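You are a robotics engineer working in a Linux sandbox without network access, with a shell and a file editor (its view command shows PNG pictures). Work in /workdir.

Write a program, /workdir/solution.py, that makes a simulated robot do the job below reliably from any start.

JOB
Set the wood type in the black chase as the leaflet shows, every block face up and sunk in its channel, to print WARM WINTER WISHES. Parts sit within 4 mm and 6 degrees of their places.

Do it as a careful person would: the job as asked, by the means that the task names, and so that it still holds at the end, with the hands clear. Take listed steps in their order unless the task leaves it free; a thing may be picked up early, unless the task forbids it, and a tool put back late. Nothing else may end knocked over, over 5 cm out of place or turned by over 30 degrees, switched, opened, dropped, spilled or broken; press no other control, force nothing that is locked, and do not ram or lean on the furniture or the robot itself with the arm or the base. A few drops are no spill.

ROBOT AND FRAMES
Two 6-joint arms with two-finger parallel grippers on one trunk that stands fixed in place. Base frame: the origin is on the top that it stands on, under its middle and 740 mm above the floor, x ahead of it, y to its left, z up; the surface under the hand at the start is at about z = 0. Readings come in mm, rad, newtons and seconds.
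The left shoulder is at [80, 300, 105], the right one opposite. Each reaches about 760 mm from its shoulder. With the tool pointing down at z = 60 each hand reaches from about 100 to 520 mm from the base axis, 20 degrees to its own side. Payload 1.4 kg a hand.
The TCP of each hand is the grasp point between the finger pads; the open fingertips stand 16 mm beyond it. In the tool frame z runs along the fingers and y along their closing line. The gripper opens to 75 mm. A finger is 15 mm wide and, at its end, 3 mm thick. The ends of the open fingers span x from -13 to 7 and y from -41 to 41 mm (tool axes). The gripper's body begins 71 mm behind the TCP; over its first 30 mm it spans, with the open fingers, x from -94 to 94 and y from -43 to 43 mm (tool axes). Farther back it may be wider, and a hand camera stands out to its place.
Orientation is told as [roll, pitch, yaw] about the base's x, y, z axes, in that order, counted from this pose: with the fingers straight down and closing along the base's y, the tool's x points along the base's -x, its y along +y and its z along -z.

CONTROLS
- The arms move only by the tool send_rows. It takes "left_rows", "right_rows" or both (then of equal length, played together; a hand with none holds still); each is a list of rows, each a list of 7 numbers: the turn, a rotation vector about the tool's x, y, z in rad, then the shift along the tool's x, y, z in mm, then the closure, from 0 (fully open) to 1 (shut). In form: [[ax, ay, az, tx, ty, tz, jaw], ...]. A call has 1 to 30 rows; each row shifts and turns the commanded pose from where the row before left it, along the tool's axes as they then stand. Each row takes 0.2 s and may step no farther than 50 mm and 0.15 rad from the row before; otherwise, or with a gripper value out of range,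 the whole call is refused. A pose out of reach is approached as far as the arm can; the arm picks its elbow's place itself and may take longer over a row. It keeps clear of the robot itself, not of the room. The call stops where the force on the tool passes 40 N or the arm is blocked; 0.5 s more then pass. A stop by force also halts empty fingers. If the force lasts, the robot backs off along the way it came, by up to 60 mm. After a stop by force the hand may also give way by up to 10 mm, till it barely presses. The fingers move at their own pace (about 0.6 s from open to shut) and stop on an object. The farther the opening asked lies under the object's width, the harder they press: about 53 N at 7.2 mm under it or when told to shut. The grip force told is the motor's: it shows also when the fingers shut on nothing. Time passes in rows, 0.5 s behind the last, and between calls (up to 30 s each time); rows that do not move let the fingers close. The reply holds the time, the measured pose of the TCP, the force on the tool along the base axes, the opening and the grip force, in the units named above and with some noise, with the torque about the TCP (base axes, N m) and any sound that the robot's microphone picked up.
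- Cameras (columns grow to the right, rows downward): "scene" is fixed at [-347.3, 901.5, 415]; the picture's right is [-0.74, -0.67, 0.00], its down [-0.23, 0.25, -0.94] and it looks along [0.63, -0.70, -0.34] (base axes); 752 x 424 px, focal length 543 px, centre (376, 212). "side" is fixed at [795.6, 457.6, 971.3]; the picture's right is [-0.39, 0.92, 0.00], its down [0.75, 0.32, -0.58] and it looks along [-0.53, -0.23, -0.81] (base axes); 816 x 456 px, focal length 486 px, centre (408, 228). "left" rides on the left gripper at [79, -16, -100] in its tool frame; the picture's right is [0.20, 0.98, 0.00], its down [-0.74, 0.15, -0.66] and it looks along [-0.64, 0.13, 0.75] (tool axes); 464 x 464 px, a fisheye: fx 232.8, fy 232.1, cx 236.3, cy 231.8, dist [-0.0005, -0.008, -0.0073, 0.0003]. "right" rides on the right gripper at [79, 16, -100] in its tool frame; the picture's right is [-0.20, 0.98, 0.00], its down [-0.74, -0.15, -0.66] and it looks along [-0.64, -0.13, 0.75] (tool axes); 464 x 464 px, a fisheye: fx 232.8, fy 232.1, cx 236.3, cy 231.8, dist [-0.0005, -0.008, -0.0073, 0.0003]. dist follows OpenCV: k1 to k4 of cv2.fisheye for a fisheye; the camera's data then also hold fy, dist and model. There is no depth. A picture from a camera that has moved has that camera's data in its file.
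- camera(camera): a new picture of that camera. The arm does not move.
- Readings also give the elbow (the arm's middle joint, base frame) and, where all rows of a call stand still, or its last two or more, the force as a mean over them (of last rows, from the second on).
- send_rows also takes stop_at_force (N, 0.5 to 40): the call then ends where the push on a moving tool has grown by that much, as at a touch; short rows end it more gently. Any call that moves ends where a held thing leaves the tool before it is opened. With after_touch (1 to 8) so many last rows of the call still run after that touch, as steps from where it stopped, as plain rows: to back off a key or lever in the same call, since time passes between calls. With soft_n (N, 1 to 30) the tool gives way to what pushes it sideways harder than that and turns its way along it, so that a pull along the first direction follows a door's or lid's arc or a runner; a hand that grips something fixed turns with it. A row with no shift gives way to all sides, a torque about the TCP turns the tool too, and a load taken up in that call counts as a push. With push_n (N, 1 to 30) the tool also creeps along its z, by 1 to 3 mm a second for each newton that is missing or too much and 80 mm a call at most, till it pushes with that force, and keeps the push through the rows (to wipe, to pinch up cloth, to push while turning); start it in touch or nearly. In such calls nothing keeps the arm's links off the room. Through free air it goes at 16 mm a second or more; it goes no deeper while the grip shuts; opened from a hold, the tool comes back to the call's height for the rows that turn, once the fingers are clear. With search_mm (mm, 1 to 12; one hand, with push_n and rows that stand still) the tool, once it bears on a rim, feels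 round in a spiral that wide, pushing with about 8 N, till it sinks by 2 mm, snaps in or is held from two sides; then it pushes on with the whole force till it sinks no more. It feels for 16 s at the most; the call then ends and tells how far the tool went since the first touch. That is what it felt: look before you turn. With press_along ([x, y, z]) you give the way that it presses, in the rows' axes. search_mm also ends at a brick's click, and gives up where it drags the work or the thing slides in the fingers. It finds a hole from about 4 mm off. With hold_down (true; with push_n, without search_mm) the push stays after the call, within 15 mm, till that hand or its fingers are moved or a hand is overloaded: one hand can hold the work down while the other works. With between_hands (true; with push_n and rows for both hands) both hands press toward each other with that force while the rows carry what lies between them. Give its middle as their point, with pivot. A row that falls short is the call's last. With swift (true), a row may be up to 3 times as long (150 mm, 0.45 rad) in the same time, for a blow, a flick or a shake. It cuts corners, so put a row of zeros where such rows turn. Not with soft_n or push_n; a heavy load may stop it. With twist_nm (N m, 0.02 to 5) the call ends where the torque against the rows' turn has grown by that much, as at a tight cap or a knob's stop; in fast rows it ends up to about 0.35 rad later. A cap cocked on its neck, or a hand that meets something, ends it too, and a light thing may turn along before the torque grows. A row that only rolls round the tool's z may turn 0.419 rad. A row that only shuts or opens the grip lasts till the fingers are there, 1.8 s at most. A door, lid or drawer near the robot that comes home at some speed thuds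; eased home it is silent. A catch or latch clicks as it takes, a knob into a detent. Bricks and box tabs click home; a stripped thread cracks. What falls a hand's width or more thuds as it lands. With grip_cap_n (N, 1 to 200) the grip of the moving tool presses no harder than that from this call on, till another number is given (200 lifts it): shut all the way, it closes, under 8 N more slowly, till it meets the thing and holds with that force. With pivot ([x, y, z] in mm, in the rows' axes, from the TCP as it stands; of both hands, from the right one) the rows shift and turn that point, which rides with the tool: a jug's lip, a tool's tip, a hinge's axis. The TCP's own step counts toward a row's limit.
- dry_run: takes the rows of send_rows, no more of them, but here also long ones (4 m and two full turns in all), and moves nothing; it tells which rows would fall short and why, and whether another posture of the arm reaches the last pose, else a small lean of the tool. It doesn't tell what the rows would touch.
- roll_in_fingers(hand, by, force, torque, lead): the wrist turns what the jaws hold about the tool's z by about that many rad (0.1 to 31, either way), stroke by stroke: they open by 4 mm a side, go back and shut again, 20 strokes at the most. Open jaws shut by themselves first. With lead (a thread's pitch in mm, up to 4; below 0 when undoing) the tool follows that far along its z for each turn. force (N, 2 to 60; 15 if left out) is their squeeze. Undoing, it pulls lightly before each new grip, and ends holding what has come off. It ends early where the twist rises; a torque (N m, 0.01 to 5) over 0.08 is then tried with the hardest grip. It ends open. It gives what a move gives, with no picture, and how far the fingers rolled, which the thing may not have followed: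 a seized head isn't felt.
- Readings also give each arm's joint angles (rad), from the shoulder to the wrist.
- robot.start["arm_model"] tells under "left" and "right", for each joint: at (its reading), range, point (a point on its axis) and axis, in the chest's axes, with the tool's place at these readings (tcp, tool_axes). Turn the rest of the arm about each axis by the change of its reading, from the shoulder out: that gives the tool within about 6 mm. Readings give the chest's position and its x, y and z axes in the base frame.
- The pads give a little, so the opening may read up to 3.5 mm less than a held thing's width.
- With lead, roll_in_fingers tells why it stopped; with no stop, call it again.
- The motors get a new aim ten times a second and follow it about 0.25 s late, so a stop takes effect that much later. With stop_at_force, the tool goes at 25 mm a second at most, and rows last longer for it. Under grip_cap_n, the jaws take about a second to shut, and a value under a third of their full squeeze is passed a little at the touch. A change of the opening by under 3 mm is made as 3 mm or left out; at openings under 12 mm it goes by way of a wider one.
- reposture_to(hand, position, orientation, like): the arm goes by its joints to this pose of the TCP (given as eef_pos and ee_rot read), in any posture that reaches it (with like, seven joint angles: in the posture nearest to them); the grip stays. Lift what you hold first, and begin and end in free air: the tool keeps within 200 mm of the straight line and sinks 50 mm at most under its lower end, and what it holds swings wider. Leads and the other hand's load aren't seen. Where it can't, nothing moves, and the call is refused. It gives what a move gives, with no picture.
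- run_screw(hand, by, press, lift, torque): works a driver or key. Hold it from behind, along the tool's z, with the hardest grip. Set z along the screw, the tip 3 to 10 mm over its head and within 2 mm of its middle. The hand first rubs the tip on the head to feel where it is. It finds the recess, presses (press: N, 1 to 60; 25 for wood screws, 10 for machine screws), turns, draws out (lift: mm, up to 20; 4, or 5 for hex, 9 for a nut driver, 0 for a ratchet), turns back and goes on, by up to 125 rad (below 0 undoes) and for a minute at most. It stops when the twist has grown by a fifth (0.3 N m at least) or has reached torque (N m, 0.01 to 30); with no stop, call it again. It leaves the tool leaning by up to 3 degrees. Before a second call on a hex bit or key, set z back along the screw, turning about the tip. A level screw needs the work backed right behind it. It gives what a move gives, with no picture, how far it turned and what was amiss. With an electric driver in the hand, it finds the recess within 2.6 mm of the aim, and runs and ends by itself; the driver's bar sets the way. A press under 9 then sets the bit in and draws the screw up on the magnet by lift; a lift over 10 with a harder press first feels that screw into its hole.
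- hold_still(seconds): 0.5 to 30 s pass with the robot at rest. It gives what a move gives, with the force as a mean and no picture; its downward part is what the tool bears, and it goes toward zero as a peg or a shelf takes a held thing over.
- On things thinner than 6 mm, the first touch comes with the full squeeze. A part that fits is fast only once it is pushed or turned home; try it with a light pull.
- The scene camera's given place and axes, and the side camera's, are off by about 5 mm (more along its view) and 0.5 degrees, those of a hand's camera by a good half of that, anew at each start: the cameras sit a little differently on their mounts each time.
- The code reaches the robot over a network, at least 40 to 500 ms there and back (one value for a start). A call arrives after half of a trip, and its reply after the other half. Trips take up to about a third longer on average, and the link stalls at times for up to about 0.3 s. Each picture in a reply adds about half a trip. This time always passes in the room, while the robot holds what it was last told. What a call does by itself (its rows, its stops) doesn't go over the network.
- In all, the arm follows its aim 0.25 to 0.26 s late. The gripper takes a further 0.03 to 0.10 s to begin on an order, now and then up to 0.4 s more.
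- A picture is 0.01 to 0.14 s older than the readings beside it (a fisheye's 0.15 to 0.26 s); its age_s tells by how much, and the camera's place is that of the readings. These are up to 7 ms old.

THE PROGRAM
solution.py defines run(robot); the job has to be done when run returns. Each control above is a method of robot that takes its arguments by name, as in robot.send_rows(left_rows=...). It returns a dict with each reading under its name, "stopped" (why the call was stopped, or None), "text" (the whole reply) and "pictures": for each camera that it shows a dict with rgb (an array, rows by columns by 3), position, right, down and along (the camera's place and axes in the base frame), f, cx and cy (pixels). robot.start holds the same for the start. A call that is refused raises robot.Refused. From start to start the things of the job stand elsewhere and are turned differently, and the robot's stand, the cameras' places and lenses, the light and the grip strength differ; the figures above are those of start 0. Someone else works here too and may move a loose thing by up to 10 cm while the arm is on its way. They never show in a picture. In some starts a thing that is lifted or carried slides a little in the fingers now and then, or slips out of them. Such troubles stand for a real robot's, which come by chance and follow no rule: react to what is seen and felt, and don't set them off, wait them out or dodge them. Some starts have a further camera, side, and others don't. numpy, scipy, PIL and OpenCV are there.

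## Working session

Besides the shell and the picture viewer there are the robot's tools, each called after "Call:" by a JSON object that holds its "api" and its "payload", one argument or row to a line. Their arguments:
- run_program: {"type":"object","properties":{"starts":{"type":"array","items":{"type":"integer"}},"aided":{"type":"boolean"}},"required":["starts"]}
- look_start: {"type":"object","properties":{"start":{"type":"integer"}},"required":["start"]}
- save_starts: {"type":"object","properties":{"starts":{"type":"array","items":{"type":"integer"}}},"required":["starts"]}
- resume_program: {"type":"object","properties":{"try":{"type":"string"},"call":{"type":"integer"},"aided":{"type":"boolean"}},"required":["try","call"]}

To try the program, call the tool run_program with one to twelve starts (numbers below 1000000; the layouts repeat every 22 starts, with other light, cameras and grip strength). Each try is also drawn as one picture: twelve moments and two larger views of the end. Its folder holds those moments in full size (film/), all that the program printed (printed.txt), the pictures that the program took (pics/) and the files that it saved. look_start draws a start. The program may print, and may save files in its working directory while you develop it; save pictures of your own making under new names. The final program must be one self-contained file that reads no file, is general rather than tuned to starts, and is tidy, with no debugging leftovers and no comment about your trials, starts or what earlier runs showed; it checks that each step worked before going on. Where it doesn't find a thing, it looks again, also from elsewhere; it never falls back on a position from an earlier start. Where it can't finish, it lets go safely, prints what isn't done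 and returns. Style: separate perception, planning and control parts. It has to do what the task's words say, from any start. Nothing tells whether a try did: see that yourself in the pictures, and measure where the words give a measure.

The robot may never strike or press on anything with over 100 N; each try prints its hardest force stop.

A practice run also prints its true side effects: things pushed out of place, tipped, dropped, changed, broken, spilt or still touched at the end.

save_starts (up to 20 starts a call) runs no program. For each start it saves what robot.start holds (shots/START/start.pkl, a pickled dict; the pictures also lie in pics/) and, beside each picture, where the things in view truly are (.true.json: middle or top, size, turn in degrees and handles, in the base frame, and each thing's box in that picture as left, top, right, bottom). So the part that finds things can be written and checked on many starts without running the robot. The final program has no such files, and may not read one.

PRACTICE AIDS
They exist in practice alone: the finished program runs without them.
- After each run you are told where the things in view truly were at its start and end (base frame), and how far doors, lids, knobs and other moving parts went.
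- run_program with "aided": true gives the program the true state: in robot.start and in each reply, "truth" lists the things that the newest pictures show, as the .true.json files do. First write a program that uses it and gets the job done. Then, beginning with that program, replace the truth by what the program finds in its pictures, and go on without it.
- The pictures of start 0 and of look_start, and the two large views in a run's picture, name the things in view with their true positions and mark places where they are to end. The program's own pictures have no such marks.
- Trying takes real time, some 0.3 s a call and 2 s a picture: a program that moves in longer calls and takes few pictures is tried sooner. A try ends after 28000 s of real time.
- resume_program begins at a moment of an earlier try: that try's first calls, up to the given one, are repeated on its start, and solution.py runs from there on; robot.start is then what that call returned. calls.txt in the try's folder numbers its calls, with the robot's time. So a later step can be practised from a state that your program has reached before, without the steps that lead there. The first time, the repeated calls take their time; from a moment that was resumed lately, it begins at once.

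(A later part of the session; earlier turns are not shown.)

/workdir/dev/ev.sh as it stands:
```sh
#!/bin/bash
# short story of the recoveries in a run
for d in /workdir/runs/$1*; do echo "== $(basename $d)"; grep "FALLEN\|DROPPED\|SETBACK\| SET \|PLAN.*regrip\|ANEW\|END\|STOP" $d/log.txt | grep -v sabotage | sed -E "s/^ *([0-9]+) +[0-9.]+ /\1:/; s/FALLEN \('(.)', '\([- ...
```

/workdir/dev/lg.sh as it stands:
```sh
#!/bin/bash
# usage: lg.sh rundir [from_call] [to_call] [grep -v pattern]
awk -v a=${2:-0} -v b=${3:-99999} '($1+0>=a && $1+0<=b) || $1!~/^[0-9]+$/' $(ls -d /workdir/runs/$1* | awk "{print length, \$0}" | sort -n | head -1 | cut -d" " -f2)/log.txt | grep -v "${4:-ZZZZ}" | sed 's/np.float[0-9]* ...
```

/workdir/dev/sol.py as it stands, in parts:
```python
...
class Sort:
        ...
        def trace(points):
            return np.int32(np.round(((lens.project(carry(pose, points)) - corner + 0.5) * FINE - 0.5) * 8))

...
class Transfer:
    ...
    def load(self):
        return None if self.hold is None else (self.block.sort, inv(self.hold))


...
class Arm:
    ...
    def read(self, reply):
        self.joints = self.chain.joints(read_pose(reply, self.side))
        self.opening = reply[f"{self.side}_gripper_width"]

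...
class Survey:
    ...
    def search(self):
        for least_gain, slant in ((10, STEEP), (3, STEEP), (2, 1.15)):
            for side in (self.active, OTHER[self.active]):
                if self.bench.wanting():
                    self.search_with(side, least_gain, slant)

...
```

Call:
{"api": "run_program", "payload": {
  "starts": [83,74,73,81,72,68],
  "aided": true
}}

```text
start 83: the program ran to its end; ended at 800 s after 435 calls; force stops 0; side effects: none; picture: runs/033_start83/film.png
truly, at the start (base frame, mm): diamond border block middle [544.0, 314.0, 12.0], turned 159.0 degrees; diamond border block middle [466.0, -359.0, 12.0], turned -79.0 degrees; star block middle [198.0, -394.0, 12.0], turned -33.0 degrees; letter w block middle [373.0, -371.0, 12.0], turned -66.0 degrees; letter a block middle [306.0, -133.0, 12.0], turned 172.0 degrees; letter r block middle [274.0, 303.0, 12.0], turned 177.0 degrees; letter m block middle [182.0, 258.0, 12.0], turned -105.0 degrees; star block middle [120.0, -171.0, 12.0], turned -64.0 degrees; letter w block middle [394.0, 288.0, 12.0], turned 100.0 degrees; letter i block middle [246.0, -273.0, 12.0], turned 97.0 degrees; letter n block middle [149.0, -302.0, 12.0], turned -127.0 degrees; letter t block middle [324.0, -224.0, 12.0], turned -68.0 degrees; letter e block middle [86.0, 105.0, 12.0], turned 53.0 degrees; letter r block middle [148.0, 123.0, 12.0], turned -178.0 degrees; letter w block middle [366.0, 443.0, 12.0], turned -145.0 degrees; letter i block middle [182.0, 347.0, 12.0], turned 106.0 degrees
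truly, at the end (base frame, mm): diamond border block middle [437.0, 19.0, 15.0], turned 90.0 degrees; diamond border block middle [233.0, 21.0, 15.0], turned 90.0 degrees; star block middle [233.0, -461.0, 12.0], turned -22.0 degrees; letter w block middle [335.0, -48.0, 15.0], turned -91.0 degrees; letter a block middle [306.0, -133.0, 12.0], turned 172.0 degrees; letter r block middle [274.0, 303.0, 12.0], turned 177.0 degrees; letter m block middle [182.0, 258.0, 12.0], turned -105.0 degrees; star block middle [120.0, -171.0, 12.0], turned -64.0 degrees; letter w block middle [404.0, 261.0, 12.0], turned 87.0 degrees; letter i block middle [335.0, -10.0, 15.0], turned 91.0 degrees; letter n block middle [149.0, -302.0, 12.0], turned -127.0 degrees; letter t block middle [324.0, -224.0, 12.0], turned -68.0 degrees; letter e block middle [86.0, 105.0, 12.0], turned 53.0 degrees; letter r block middle [148.0, 123.0, 12.0], turned -178.0 degrees; letter w block middle [366.0, 443.0, 12.0], turned -145.0 degrees; letter i block middle [182.0, 347.0, 12.0], turned 106.0 degrees
near border: sabotage; trying again
W of WINTER: sabotage; trying again
I of WINTER: sabotage; trying again
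I of WINTER: sabotage; trying again
I of WINTER: sabotage; trying again
Not done: enough. Still open: N of WINTER, T of WINTER, E of WINTER, R of WINTER, * of *WARM*, W of *WARM*, A of *WARM*, R of *WARM*, M of *WARM*, * of *WARM*, W of WISHES, I of WISHES, S of WISHES, H of WISHES, E of WISHES, S of WISHES.

start 74: the program ran to its end; ended at 493 s after 277 calls; force stops 0; side effects: none; picture: runs/033_start74/film.png
truly, at the start (base frame, mm): diamond border block middle [446.0, 99.0, 12.0], turned -85.0 degrees; diamond border block middle [497.0, -523.0, 12.0], turned -162.0 degrees; star block middle [166.0, -271.0, 12.0], turned -49.0 degrees; letter w block middle [82.0, -421.0, 12.0], turned -170.0 degrees; letter a block middle [199.0, -457.0, 12.0], turned 156.0 degrees; letter r block middle [266.0, -11.0, 12.0], turned -15.0 degrees; letter m block middle [532.0, 95.0, 12.0], turned 29.0 degrees; star block middle [269.0, -598.0, 12.0], turned -51.0 degrees; letter w block middle [331.0, 48.0, 12.0], turned -114.0 degrees; letter i block middle [201.0, -346.0, 12.0], turned -26.0 degrees; letter n block middle [312.0, -460.0, 12.0], turned 32.0 degrees; letter t block middle [429.0, -432.0, 12.0], turned 163.0 degrees; letter e block middle [213.0, 59.0, 12.0], turned 15.0 degrees; letter r block middle [262.0, 165.0, 12.0], turned 116.0 degrees; letter w block middle [81.0, -163.0, 12.0], turned 116.0 degrees; letter i block middle [82.0, -106.0, 12.0], turned -104.0 degrees
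truly, at the end (base frame, mm): diamond border block middle [233.0, -181.0, 15.0], turned -90.0 degrees; diamond border block middle [438.0, -180.0, 15.0], turned -90.0 degrees; star block middle [166.0, -271.0, 12.0], turned -49.0 degrees; letter w block middle [82.0, -421.0, 12.0], turned -170.0 degrees; letter a block middle [199.0, -457.0, 12.0], turned 156.0 degrees; letter r block middle [266.0, -11.0, 12.0], turned -15.0 degrees; letter m block middle [532.0, 95.0, 12.0], turned 29.0 degrees; star block middle [269.0, -598.0, 12.0], turned -51.0 degrees; letter w block middle [335.0, -248.0, 15.0], turned -90.0 degrees; letter i block middle [201.0, -346.0, 12.0], turned -26.0 degrees; letter n block middle [312.0, -460.0, 12.0], turned 32.0 degrees; letter t block middle [429.0, -432.0, 12.0], turned 163.0 degrees; letter e block middle [213.0, 59.0, 12.0], turned 15.0 degrees; letter r block middle [262.0, 165.0, 12.0], turned 116.0 degrees; letter w block middle [81.0, -163.0, 12.0], turned 116.0 degrees; letter i block middle [334.0, -211.0, 15.0], turned -90.0 degrees
far border: sabotage; trying again
far border: sabotage; trying again
near border: sabotage; trying again
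Not done: enough. Still open: N of WINTER, T of WINTER, E of WINTER, R of WINTER, * of *WARM*, W of *WARM*, A of *WARM*, R of *WARM*, M of *WARM*, * of *WARM*, W of WISHES, I of WISHES, S of WISHES, H of WISHES, E of WISHES, S of WISHES.

start 73: the program ran to its end; ended at 1179 s after 704 calls; force stops 0; side effects: none; picture: runs/033_start73/film.png
truly, at the start (base frame, mm): diamond border block middle [499.0, 513.0, 12.0], turned -3.0 degrees; diamond border block middle [296.0, 41.0, 12.0], turned -5.0 degrees; star block middle [255.0, 362.0, 12.0], turned 87.0 degrees; letter w block middle [295.0, -260.0, 12.0], turned -38.0 degrees; letter a block middle [225.0, -67.0, 12.0], turned 162.0 degrees; letter r block middle [411.0, 644.0, 12.0], turned 67.0 degrees; letter m block middle [193.0, 382.0, 12.0], turned 91.0 degrees; star block middle [460.0, 72.0, 12.0], turned 124.0 degrees; letter w block middle [256.0, 481.0, 12.0], turned -176.0 degrees; letter i block middle [519.0, -201.0, 12.0], turned -61.0 degrees; letter n block middle [104.0, -62.0, 12.0], turned -88.0 degrees; letter t block middle [290.0, -40.0, 12.0], turned 119.0 degrees; letter e block middle [122.0, 532.0, 12.0], turned 179.0 degrees; letter r block middle [318.0, 446.0, 12.0], turned 94.0 degrees; letter w block middle [358.0, 514.0, 12.0], turned 114.0 degrees; letter i block middle [180.0, 476.0, 12.0], turned 65.0 degrees
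truly, at the end (base frame, mm): diamond border block middle [437.0, 219.0, 15.0], turned 90.0 degrees; diamond border block middle [233.0, 221.0, 15.0], turned 90.0 degrees; star block middle [255.0, 362.0, 12.0], turned 87.0 degrees; letter w block middle [295.0, -260.0, 12.0], turned -38.0 degrees; letter a block middle [225.0, -67.0, 12.0], turned 162.0 degrees; letter r block middle [411.0, 644.0, 12.0], turned 67.0 degrees; letter m block middle [195.0, 387.0, 12.0], turned 89.0 degrees; star block middle [460.0, 72.0, 12.0], turned 124.0 degrees; letter w block middle [335.0, 152.0, 15.0], turned -91.0 degrees; letter i block middle [519.0, -201.0, 12.0], turned -61.0 degrees; letter n block middle [104.0, -62.0, 12.0], turned -88.0 degrees; letter t block middle [290.0, -40.0, 12.0], turned 119.0 degrees; letter e block middle [122.0, 532.0, 12.0], turned 179.0 degrees; letter r block middle [324.0, 446.0, 12.0], turned 89.0 degrees; letter w block middle [361.0, 510.0, 12.0], turned 99.0 degrees; letter i block middle [334.0, 189.0, 15.0], turned -91.0 degrees
far border: sabotage; trying again
far border: sabotage; trying again
far border: the left arm stopped short: stopped in row 5 (left hand): the held thing left the tool; the commanded pose is now the measured one; trying again
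far border: the left arm stopped short: stopped in row 6 (left hand): the held thing left the tool; the commanded pose is now the measured one; trying again
near border: sabotage; trying again
W of WINTER: sabotage; trying again
I of WINTER: sabotage; trying again
I of WINTER: sabotage; trying again
I of WINTER: sabotage; trying again
Not done: enough. Still open: N of WINTER, T of WINTER, E of WINTER, R of WINTER, * of *WARM*, W of *WARM*, A of *WARM*, R of *WARM*, M of *WARM*, * of *WARM*, W of WISHES, I of WISHES, S of WISHES, H of WISHES, E of WISHES, S of WISHES.

start 81: the program ran to its end; ended at 964 s after 568 calls; force stops 0; side effects: none; picture: runs/033_start81/film.png
truly, at the start (base frame, mm): diamond border block middle [472.0, 538.0, 12.0], turned -120.0 degrees; diamond border block middle [431.0, -98.0, 12.0], turned -88.0 degrees; star block middle [233.0, -211.0, 12.0], turned -85.0 degrees; letter w block middle [377.0, 36.0, 12.0], turned -72.0 degrees; letter a block middle [105.0, 97.0, 12.0], turned 63.0 degrees; letter r block middle [306.0, 524.0, 12.0], turned 157.0 degrees; letter m block middle [322.0, 458.0, 12.0], turned -82.0 degrees; star block middle [287.0, -12.0, 12.0], turned 175.0 degrees; letter w block middle [266.0, 638.0, 12.0], turned -165.0 degrees; letter i block middle [219.0, -62.0, 12.0], turned 152.0 degrees; letter n block middle [293.0, 71.0, 12.0], turned -101.0 degrees; letter t block middle [201.0, 40.0, 12.0], turned 67.0 degrees; letter e block middle [217.0, 462.0, 12.0], turned -27.0 degrees; letter r block middle [137.0, 576.0, 12.0], turned 91.0 degrees; letter w block middle [324.0, 388.0, 12.0], turned 31.0 degrees; letter i block middle [153.0, 205.0, 12.0], turned -58.0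 degrees
truly, at the end (base frame, mm): diamond border block middle [437.0, 219.0, 15.0], turned -90.0 degrees; diamond border block middle [232.0, 221.0, 15.0], turned 90.0 degrees; star block middle [233.0, -211.0, 12.0], turned -85.0 degrees; letter w block middle [334.0, 153.0, 15.0], turned -90.0 degrees; letter a block middle [105.0, 97.0, 12.0], turned 63.0 degrees; letter r block middle [306.0, 524.0, 12.0], turned 157.0 degrees; letter m block middle [322.0, 458.0, 12.0], turned -82.0 degrees; star block middle [287.0, -12.0, 12.0], turned 175.0 degrees; letter w block middle [266.0, 638.0, 12.0], turned -165.0 degrees; letter i block middle [335.0, 190.0, 15.0], turned -91.0 degrees; letter n block middle [293.0, 71.0, 12.0], turned -101.0 degrees; letter t block middle [201.0, 40.0, 12.0], turned 67.0 degrees; letter e block middle [217.0, 462.0, 12.0], turned -27.0 degrees; letter r block middle [137.0, 576.0, 12.0], turned 91.0 degrees; letter w block middle [394.0, 505.0, 12.0], turned -17.0 degrees; letter i block middle [153.0, 205.0, 12.0], turned -58.0 degrees
far border: sabotage; trying again
far border: sabotage; trying again
near border: sabotage; trying again
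W of WINTER: sabotage; trying again
I of WINTER: the left arm stopped short: out of reach; trying again
I of WINTER: sabotage; trying again
I of WINTER: sabotage; trying again
Not done: enough. Still open: N of WINTER, T of WINTER, E of WINTER, R of WINTER, * of *WARM*, W of *WARM*, A of *WARM*, R of *WARM*, M of *WARM*, * of *WARM*, W of WISHES, I of WISHES, S of WISHES, H of WISHES, E of WISHES, S of WISHES.

start 72: the program ran to its end; ended at 1300 s after 834 calls; force stops 0; side effects: none; picture: runs/033_start72/film.png
truly, at the start (base frame, mm): diamond border block middle [418.0, 514.0, 12.0], turned -78.0 degrees; diamond border block middle [413.0, -182.0, 12.0], turned 113.0 degrees; star block middle [166.0, -86.0, 12.0], turned 134.0 degrees; letter w block middle [232.0, -156.0, 12.0], turned 115.0 degrees; letter a block middle [105.0, 23.0, 12.0], turned 174.0 degrees; letter r block middle [152.0, 295.0, 12.0], turned 120.0 degrees; letter m block middle [57.0, 517.0, 12.0], turned 142.0 degrees; star block middle [324.0, -177.0, 12.0], turned 23.0 degrees; letter w block middle [217.0, 474.0, 12.0], turned -15.0 degrees; letter i block middle [392.0, -27.0, 12.0], turned -51.0 degrees; letter n block middle [117.0, 114.0, 12.0], turned -38.0 degrees; letter t block middle [246.0, 51.0, 12.0], turned 117.0 degrees; letter e block middle [307.0, 461.0, 12.0], turned -14.0 degrees; letter r block middle [305.0, 521.0, 12.0], turned -103.0 degrees; letter w block middle [275.0, 374.0, 12.0], turned -178.0 degrees; letter i block middle [331.0, 589.0, 12.0], turned 118.0 degrees
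truly, at the end (base frame, mm): diamond border block middle [437.0, 220.0, 15.0], turned -90.0 degrees; diamond border block middle [233.0, 220.0, 15.0], turned 90.0 degrees; star block middle [166.0, -86.0, 12.0], turned 134.0 degrees; letter w block middle [232.0, -156.0, 12.0], turned 115.0 degrees; letter a block middle [105.0, 23.0, 12.0], turned 174.0 degrees; letter r block middle [152.0, 295.0, 12.0], turned 120.0 degrees; letter m block middle [57.0, 517.0, 12.0], turned 142.0 degrees; star block middle [324.0, -177.0, 12.0], turned 23.0 degrees; letter w block middle [210.0, 503.0, 12.0], turned 73.0 degrees; letter i block middle [392.0, -27.0, 12.0], turned -51.0 degrees; letter n block middle [117.0, 114.0, 12.0], turned -38.0 degrees; letter t block middle [246.0, 51.0, 12.0], turned 117.0 degrees; letter e block middle [305.0, 460.0, 12.0], turned -12.0 degrees; letter r block middle [291.0, 515.0, 12.0], turned -100.0 degrees; letter w block middle [334.0, 152.0, 15.0], turned -90.0 degrees; letter i block middle [335.0, 188.0, 15.0], turned 89.0 degrees
far border: sabotage; trying again
far border: sabotage; trying again
near border: sabotage; trying again
near border: the block is not in the fingers; trying again
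W of WINTER: sabotage; trying again
I of WINTER: sabotage; trying again
I of WINTER: sabotage; trying again
I of WINTER: sabotage; trying again
I of WINTER: the block is not in the fingers; trying again
I of WINTER: the block is not in the fingers; trying again
Not done: enough. Still open: N of WINTER, T of WINTER, E of WINTER, R of WINTER, * of *WARM*, W of *WARM*, A of *WARM*, R of *WARM*, M of *WARM*, * of *WARM*, W of WISHES, I of WISHES, S of WISHES, H of WISHES, E of WISHES, S of WISHES.

start 68: the program ran to its end; ended at 1403 s after 739 calls; force stops 0; side effects: none; picture: runs/033_start68/film.png
truly, at the start (base frame, mm): diamond border block middle [441.0, 146.0, 12.0], turned -95.0 degrees; diamond border block middle [442.0, -314.0, 12.0], turned -88.0 degrees; star block middle [216.0, -359.0, 12.0], turned -124.0 degrees; letter w block middle [522.0, -382.0, 12.0], turned -61.0 degrees; letter a block middle [327.0, -322.0, 12.0], turned 50.0 degrees; letter r block middle [358.0, 355.0, 12.0], turned -155.0 degrees; letter m block middle [327.0, 280.0, 12.0], turned -74.0 degrees; star block middle [211.0, -236.0, 12.0], turned 69.0 degrees; letter w block middle [343.0, 110.0, 12.0], turned -32.0 degrees; letter i block middle [364.0, -456.0, 12.0], turned 172.0 degrees; letter n block middle [267.0, -417.0, 12.0], turned 26.0 degrees; letter t block middle [143.0, -160.0, 12.0], turned 163.0 degrees; letter e block middle [82.0, -118.0, 12.0], turned 10.0 degrees; letter r block middle [68.0, 125.0, 12.0], turned 141.0 degrees; letter w block middle [226.0, 125.0, 12.0], turned -172.0 degrees; letter i block middle [151.0, 35.0, 12.0], turned 99.0 degrees
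truly, at the end (base frame, mm): diamond border block middle [233.0, -81.0, 15.0], turned -90.0 degrees; diamond border block middle [437.0, -81.0, 15.0], turned 90.0 degrees; star block middle [216.0, -359.0, 12.0], turned -124.0 degrees; letter w block middle [522.0, -382.0, 12.0], turned -61.0 degrees; letter a block middle [327.0, -322.0, 12.0], turned 50.0 degrees; letter r block middle [358.0, 355.0, 12.0], turned -155.0 degrees; letter m block middle [327.0, 280.0, 12.0], turned -74.0 degrees; star block middle [211.0, -236.0, 12.0], turned 69.0 degrees; letter w block middle [335.0, -148.0, 15.0], turned -90.0 degrees; letter i block middle [323.0, -512.0, 12.0], turned 150.0 degrees; letter n block middle [267.0, -417.0, 12.0], turned 26.0 degrees; letter t block middle [143.0, -160.0, 12.0], turned 163.0 degrees; letter e block middle [82.0, -118.0, 12.0], turned 10.0 degrees; letter r block middle [68.0, 125.0, 12.0], turned 141.0 degrees; letter w block middle [204.0, 116.0, 12.0], turned -144.0 degrees; letter i block middle [336.0, -111.0, 15.0], turned 90.0 degrees
far border: sabotage; trying again
far border: the block is not in the fingers; trying again
far border: the block is not in the fingers; trying again
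far border: the block is not in the fingers; trying again
far border: sabotage; trying again
near border: sabotage; trying again
near border: the block is not in the fingers; trying again
W of WINTER: sabotage; trying again
I of WINTER: sabotage; trying again
I of WINTER: sabotage; trying again
I of WINTER: sabotage; trying again
Not done: enough. Still open: N of WINTER, T of WINTER, E of WINTER, R of WINTER, * of *WARM*, W of *WARM*, A of *WARM*, R of *WARM*, M of *WARM*, * of *WARM*, W of WISHES, I of WISHES, S of WISHES, H of WISHES, E of WISHES, S of WISHES.
```

```bash
cd /workdir/dev; sed -i 's/SETBACK \[a-zA-Z_.\]\*: /SETBACK [<>a-zA-Z_.]*: /; s/s\/STOP (.{0,70}).\*\/STOP \\1\//s\/STOP.*\/\//' ev.sh; ./ev.sh 033
```

```text
== 033_start68
75:DROP= 90:=[z8 -90,0] >r(-23,0) 121:=[z8 -90,0] >r(-23,0) 128:!the block is not in the fingers 144:=[z11 180,0] >r(113,0) 151:!the block is not in the fingers 166:=[z8 -90,0] 179:=[z8 -90,0] >r(-23,-0) 186:!the block is not in the fingers 202:=[z11 180,0] >r(-113,0) 233:=[z8 -90,0] >r(-23,0) 271:DROP= 304:SET far bord 322:DROP= 337:=[z11 180,0] 350:=[z8 90,0] >l(23,0) 359:!the block is not in the fingers 375:=[z11 180,0] >l(113,0) 404:=[z8 -90,0] >l(-23,0) 449:SET near bor 469:DROPW >l(0,0) 522:SET W of WIN 539:DROPI 554:I[z8 -178,90] >r(-0,21) 624:DROPI 639:I[z8 128,90] >r(0,21) 677:DROPI 692:I[z8 98,-90] >r(0,-21) 737:SET I of WIN 739:END cpu 168 pics 110 rss 345 
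== 033_start72
67:DROP= 82:=[z8 90,0] 94:=[z8 90,0] >l(23,0) 134:DROP= 149:=[z8 -90,0] 162:=[z8 -90,0] >l(-23,0) 198:=[z8 90,0] >l(23,0) 229:=[z8 90,0] >l(23,0) 261:=[z8 -90,0] >l(-23,0) 309:SET far bord >r(0,0) 327:DROP= 342:=[z11 180,0] 354:=[z8 90,0] >r(23,0) 361:!the block is not in the fingers 378:=[z11 -180,0] >r(-113,0) 409:=[z8 90,0] >r(23,0) >r(0,0) 478:SET near bor 494:DROPW 509:W[z17 -90,0] >l(-23,0) 552:SET W of WIN 571:DROPI 586:I[z8 62,90] >l(-0,21) 628:DROPI 643:I[z8 22,-90] >l(0,-21) 682:DROPI 697:I[z8 -63,-90] >l(-30,-90) 704:!the block is not in the fingers 720:I[z8 -63,-90] >l(-30,-90) 727:!the block is not in the fingers 743:I[z8 -118,90] >l(-150,90) 773:I[z8 -149,90] >l(0,21) 832:SET I of WIN 834:END cpu 193 pics 117 rss 340 
== 033_start73
104:DROP= 119:=[z8 90,0] >l(23,0) 159:DROP= 175:=[z11 180,0] >l(113,0) 206:=[z8 90,0] >l(23,0) 217: 217:!the left arm stopped short: stopped in 232:=[z8 -90,0] 244:=[z8 -90,0] >l(-23,0) 255: 255:!the left arm stopped short: stopped in 270:I[z8 175,90] 282:I[z8 127,-90] >l(0,-21) 311:=[z8 90,0] 323:=[z8 90,0] >l(23,0) 368:SET far bord >r(0,0) 392:DROP= 407:=[z8 90,0] >r(23,0) >r(0,0) 475:SET near bor 492:DROPW 521:SET W of WIN 538:DROPI 553:I[z8 93,-90] >l(0,-21) 590:DROPI 605:I[z8 3,-90] >l(0,-21) 642:DROPI 657:I[z8 62,90] >l(-0,21) 702:SET I of WIN 704:END cpu 169 pics 106 rss 331 
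== 033_start74
70:DROP= 94:DROP= 109:=[z8 90,0] >r(23,0) 155:SET far bord 175:DROP= >l(0,0) 227:SET near bor 250:SET W of WIN 275:SET I of WIN 277:END cpu 55 pics 38 rss 296 
== 033_start81
83:DROP= 98:=[z8 -90,0] 111:=[z8 90,0] >l(23,0) 153:DROP= 170:=[z8 -90,0] >l(-23,0) 223:SET far bord >r(0,0) 243:DROP= 258:=[z8 -90,0] >r(-23,0) >r(0,0) 336:SET near bor 352:DROPW 367:W[z17 -90,0] >l(-23,0) 412:SET W of WIN 428: 428:!the left arm stopped short: out of rea 461:DROPI 476:I[z8 -6,-90] >r(0,-21) 521:DROPI 566:SET I of WIN 568:END cpu 99 pics 77 rss 316 
== 033_start83
87:SET far bord 107:DROP= 122:=[z8 90,0] >r(23,0) 170:SET near bor 188:DROPW >r(0,0) 241:SET W of WIN 258:DROPI 273:I[z8 78,90] >r(0,21) 314:DROPI 330:I[z8 -123,90] >r(0,21) 370:DROPI 385:I[z8 85,90] >r(0,21) 433:SET I of WIN 435:END cpu 53 pics 58 rss 316 
```

```bash
cd /workdir/dev; cat > w4.py <<'E'
import pickle,sys,numpy as np,re
run,a,b=sys.argv[1],int(sys.argv[2]),int(sys.argv[3])
D=pickle.load(open(f'/workdir/runs/{run}/trace.pkl','rb')); V={e[1]:e for e in D if e[0]=='view'}
L=open(f'/workdir/runs/{run}/log.txt').read().split('\n')
ev=[]
for e in D:
    if e[0]=='hunt' and e[3] and a<=e[1][-1]<=b:
        n,T=e[3]; ts=[t for c in e[1] for t in V[c][6] if 'block' in t['name']]
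        t=min(ts,key=lambda t:np.linalg.norm(np.array(t['centre'])-T[:3,3]))
        ev.append((e[1][-1],f"fit {n} {T[:3,3].round(1)} face {T[:3,2].round(2)} truth {t['name'][:9]} {np.round(t['centre'],1)}"))
last=None
for l in L:
    s=l.split()
    if s and s[0].isdigit() and a<=int(s[0])<=b:
        if ' mv ' in l: last=l
        if ' open ' in l and float(s[3])<70 and (float(s[3])==0 or last.rstrip().endswith('T')): ev.append((int(s[0]),'   '+re.sub(r' +',' ',last[15:]).split(' [')[1][:22]+' err '+re.search(r'err (\[.*?\])',last)[1]+' open '+' '.join(s[3:5])))
for c,t in sorted(ev): print(c,t)
E
python3 w4.py 033_start68 85 240; echo; python3 w4.py 033_start72 160 280; echo;  python3 w4.py 033_start72 690 760; W=200 ./lg.sh 033_start81 415 428 "study\|TEXT\|sight\|open" | tail -5
```

```text
162 fit = [479.4 455.1   8.5] face [ 0.91 -0.41  0.  ] truth diamond b [489. 451.   8.]
175    480. 455. 26.] err err [ 0.3  0.6 -1.7] open 0 22.3
183    521. 437. 21.] err err [0.2 1.6 3.5] open 35.0 35.3
198 fit = [543.7 450.4   8.5] face [-0.87 -0.49  0.  ] truth diamond b [551. 444.   8.]
205    540. 455. 27.] err err [-0.2 -0.9 -1.4] open 0 22.1
214    437. 543. 20.] err err [-0.2  1.1  2.5] open 35.0 34.9
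229 fit = [468.2 568.7   8.5] face [-0.87 -0.5   0.  ] truth diamond b [475. 561.   8.]
238    455. 587. 26.] err err [-1.6 -1.4 -1.8] open 0 22.3
246    123. 589. 21.] err err [ 0.7 -0.1  3.1] open 35.0 34.9
261 fit = [145.1 614.    8.5] face [0.97 0.24 0.  ] truth diamond b [159. 613.   8.]
268    150. 590. 27.] err err [-0.4 -0.5 -0.1] open 0 22.3
276     99. 651. 22.] err err [0.1 1.2 4. ] open 35.0 34.9

697 fit I [255.9 655.8   8. ] face [-0.45  0.9   0.  ] truth letter i  [269. 651.   8.]
704    260. 652. 26.] err err [ 0.9 -0.5  0. ] open 0 37.1
705    260. 652. 26.] err err [ 0.9 -0.5  0. ] open 49.1 49.0
720 fit I [258.2 658.1   8. ] face [-0.45  0.89  0.  ] truth letter i  [271. 654.   8.]
727    262. 654. 26.] err err [-0.5 -0.3  1.3] open 0 37.1
728    262. 654. 26.] err err [-0.5 -0.3  1.3] open 49.1 49.0
743 fit I [259.6 659.6   8. ] face [-0.47  0.88  0.  ] truth letter i  [271. 656.   8.]
750    262. 655. 25.] err err [-0.2  0.9 -0.2] open 0 32.8
758    207. 665. 23.] err err [1.6 1.4 3.3] open 46.0 45.7
 422 729.0 mv l 1 [212. -63. 28.] err [ 0.8 -0.9 1.9] [ 1 2 -11 7 1 1] F [0.4, 0.2, 1.4] w 51.7 T
 425 732.8 mv l 6 [213. -63. 67.] err [ 1.4 -0. -0.2] [ 3 1 -1 -1 1 1] F [0.3, -1.4, -2.8] w 32.8 
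 427 736.6 mv l 11 [201. -57. 62.] err [ 1. 0. -1.2] [ 1 1 7 -11 3 -5] F [1.2, -3.5, 0.4] w 32.8 
 428 738.2 STOP None time_s: 738.2 left_eef_pos: [193.1, -71.2, 55.1] left_ee_rot: [-0.108, -0.951, -0.436] left_force: [0.7, -1.5, 2.5] left_ft_torque: [0.12, 0.06, 0.02] left_gripper_width: 32.8 lef
 428 738.2 SETBACK <run_path>.Setback: the left arm stopped short: out of reachTraceback (most recent call last):
  File "/workdir/dev/w4.py", line 9, in <module>
    t=min(ts,key=lambda t:np.linalg.norm(np.array(t['centre'])-T[:3,3]))
ValueError: min() iterable argument is empty
```

```bash
cd /workdir; ls; ls dev | head -100; wc -l src/*.py; ls tries 2>/dev/null | tail -5
```

```text
dev
pics
runs
shots
solution.py
src
start0
view
a1.py
a2.py
a3.py
a4.py
a5.py
a6.py
b1.py
b2.py
b3.py
b4.py
b5.py
b6.py
blockfit.py
build.py
chase_xy.pkl
chasefit.py
drops.py
dry_sets.pkl
e.py
ed.py
ev.sh
explib.py
f1.py
f2.py
finger.pkl
g1.py
g2.py
g3.py
geo.py
glyph0.pkl
glyphs0.py
h1.py
h2.py
h3.py
h4.py
h5.py
h6.py
h7.py
hunt0.py
hunt1.py
hunt2.py
hunt3.py
i1.py
ins.py
j1.py
k1.py
k2.py
k3.py
kin.py
last_solution.py
lg.sh
m1.py
moves.pkl
n1.py
n2.py
n3.py
n4.py
o1.txt
o2.txt
obs12.pkl
obs12b.pkl
p1.py
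p2.py
plot.py
q1.py
q2.py
q3.py
q4.py
q5.py
r1.py
r2.py
r3.py
r4.py
r5.py
r6.py
s1.py
s2.py
s3.py
s4.py
s5.py
s6.py
s7.py
s8.py
s9.py
sol.py
t1.py
t2.py
t3.py
t4.py
t5.py
t6.py
t7.py
t8.py
t9.py
tr.py
trace.py
u1.py
u2.py
u3.py
u4.py
    20 src/a_head.py
    23 src/b_facts.py
    36 src/b_glyphs.py
    33 src/b_glyphs_tail.py
   152 src/c_geometry.py
   226 src/d_fit.py
   114 src/e_edges.py
   111 src/f_calib.py
   259 src/g_search.py
   176 src/g_stray.py
   290 src/h_bench.py
   472 src/i_plan.py
   191 src/j_control.py
   531 src/k_job.py
  2634 total
```

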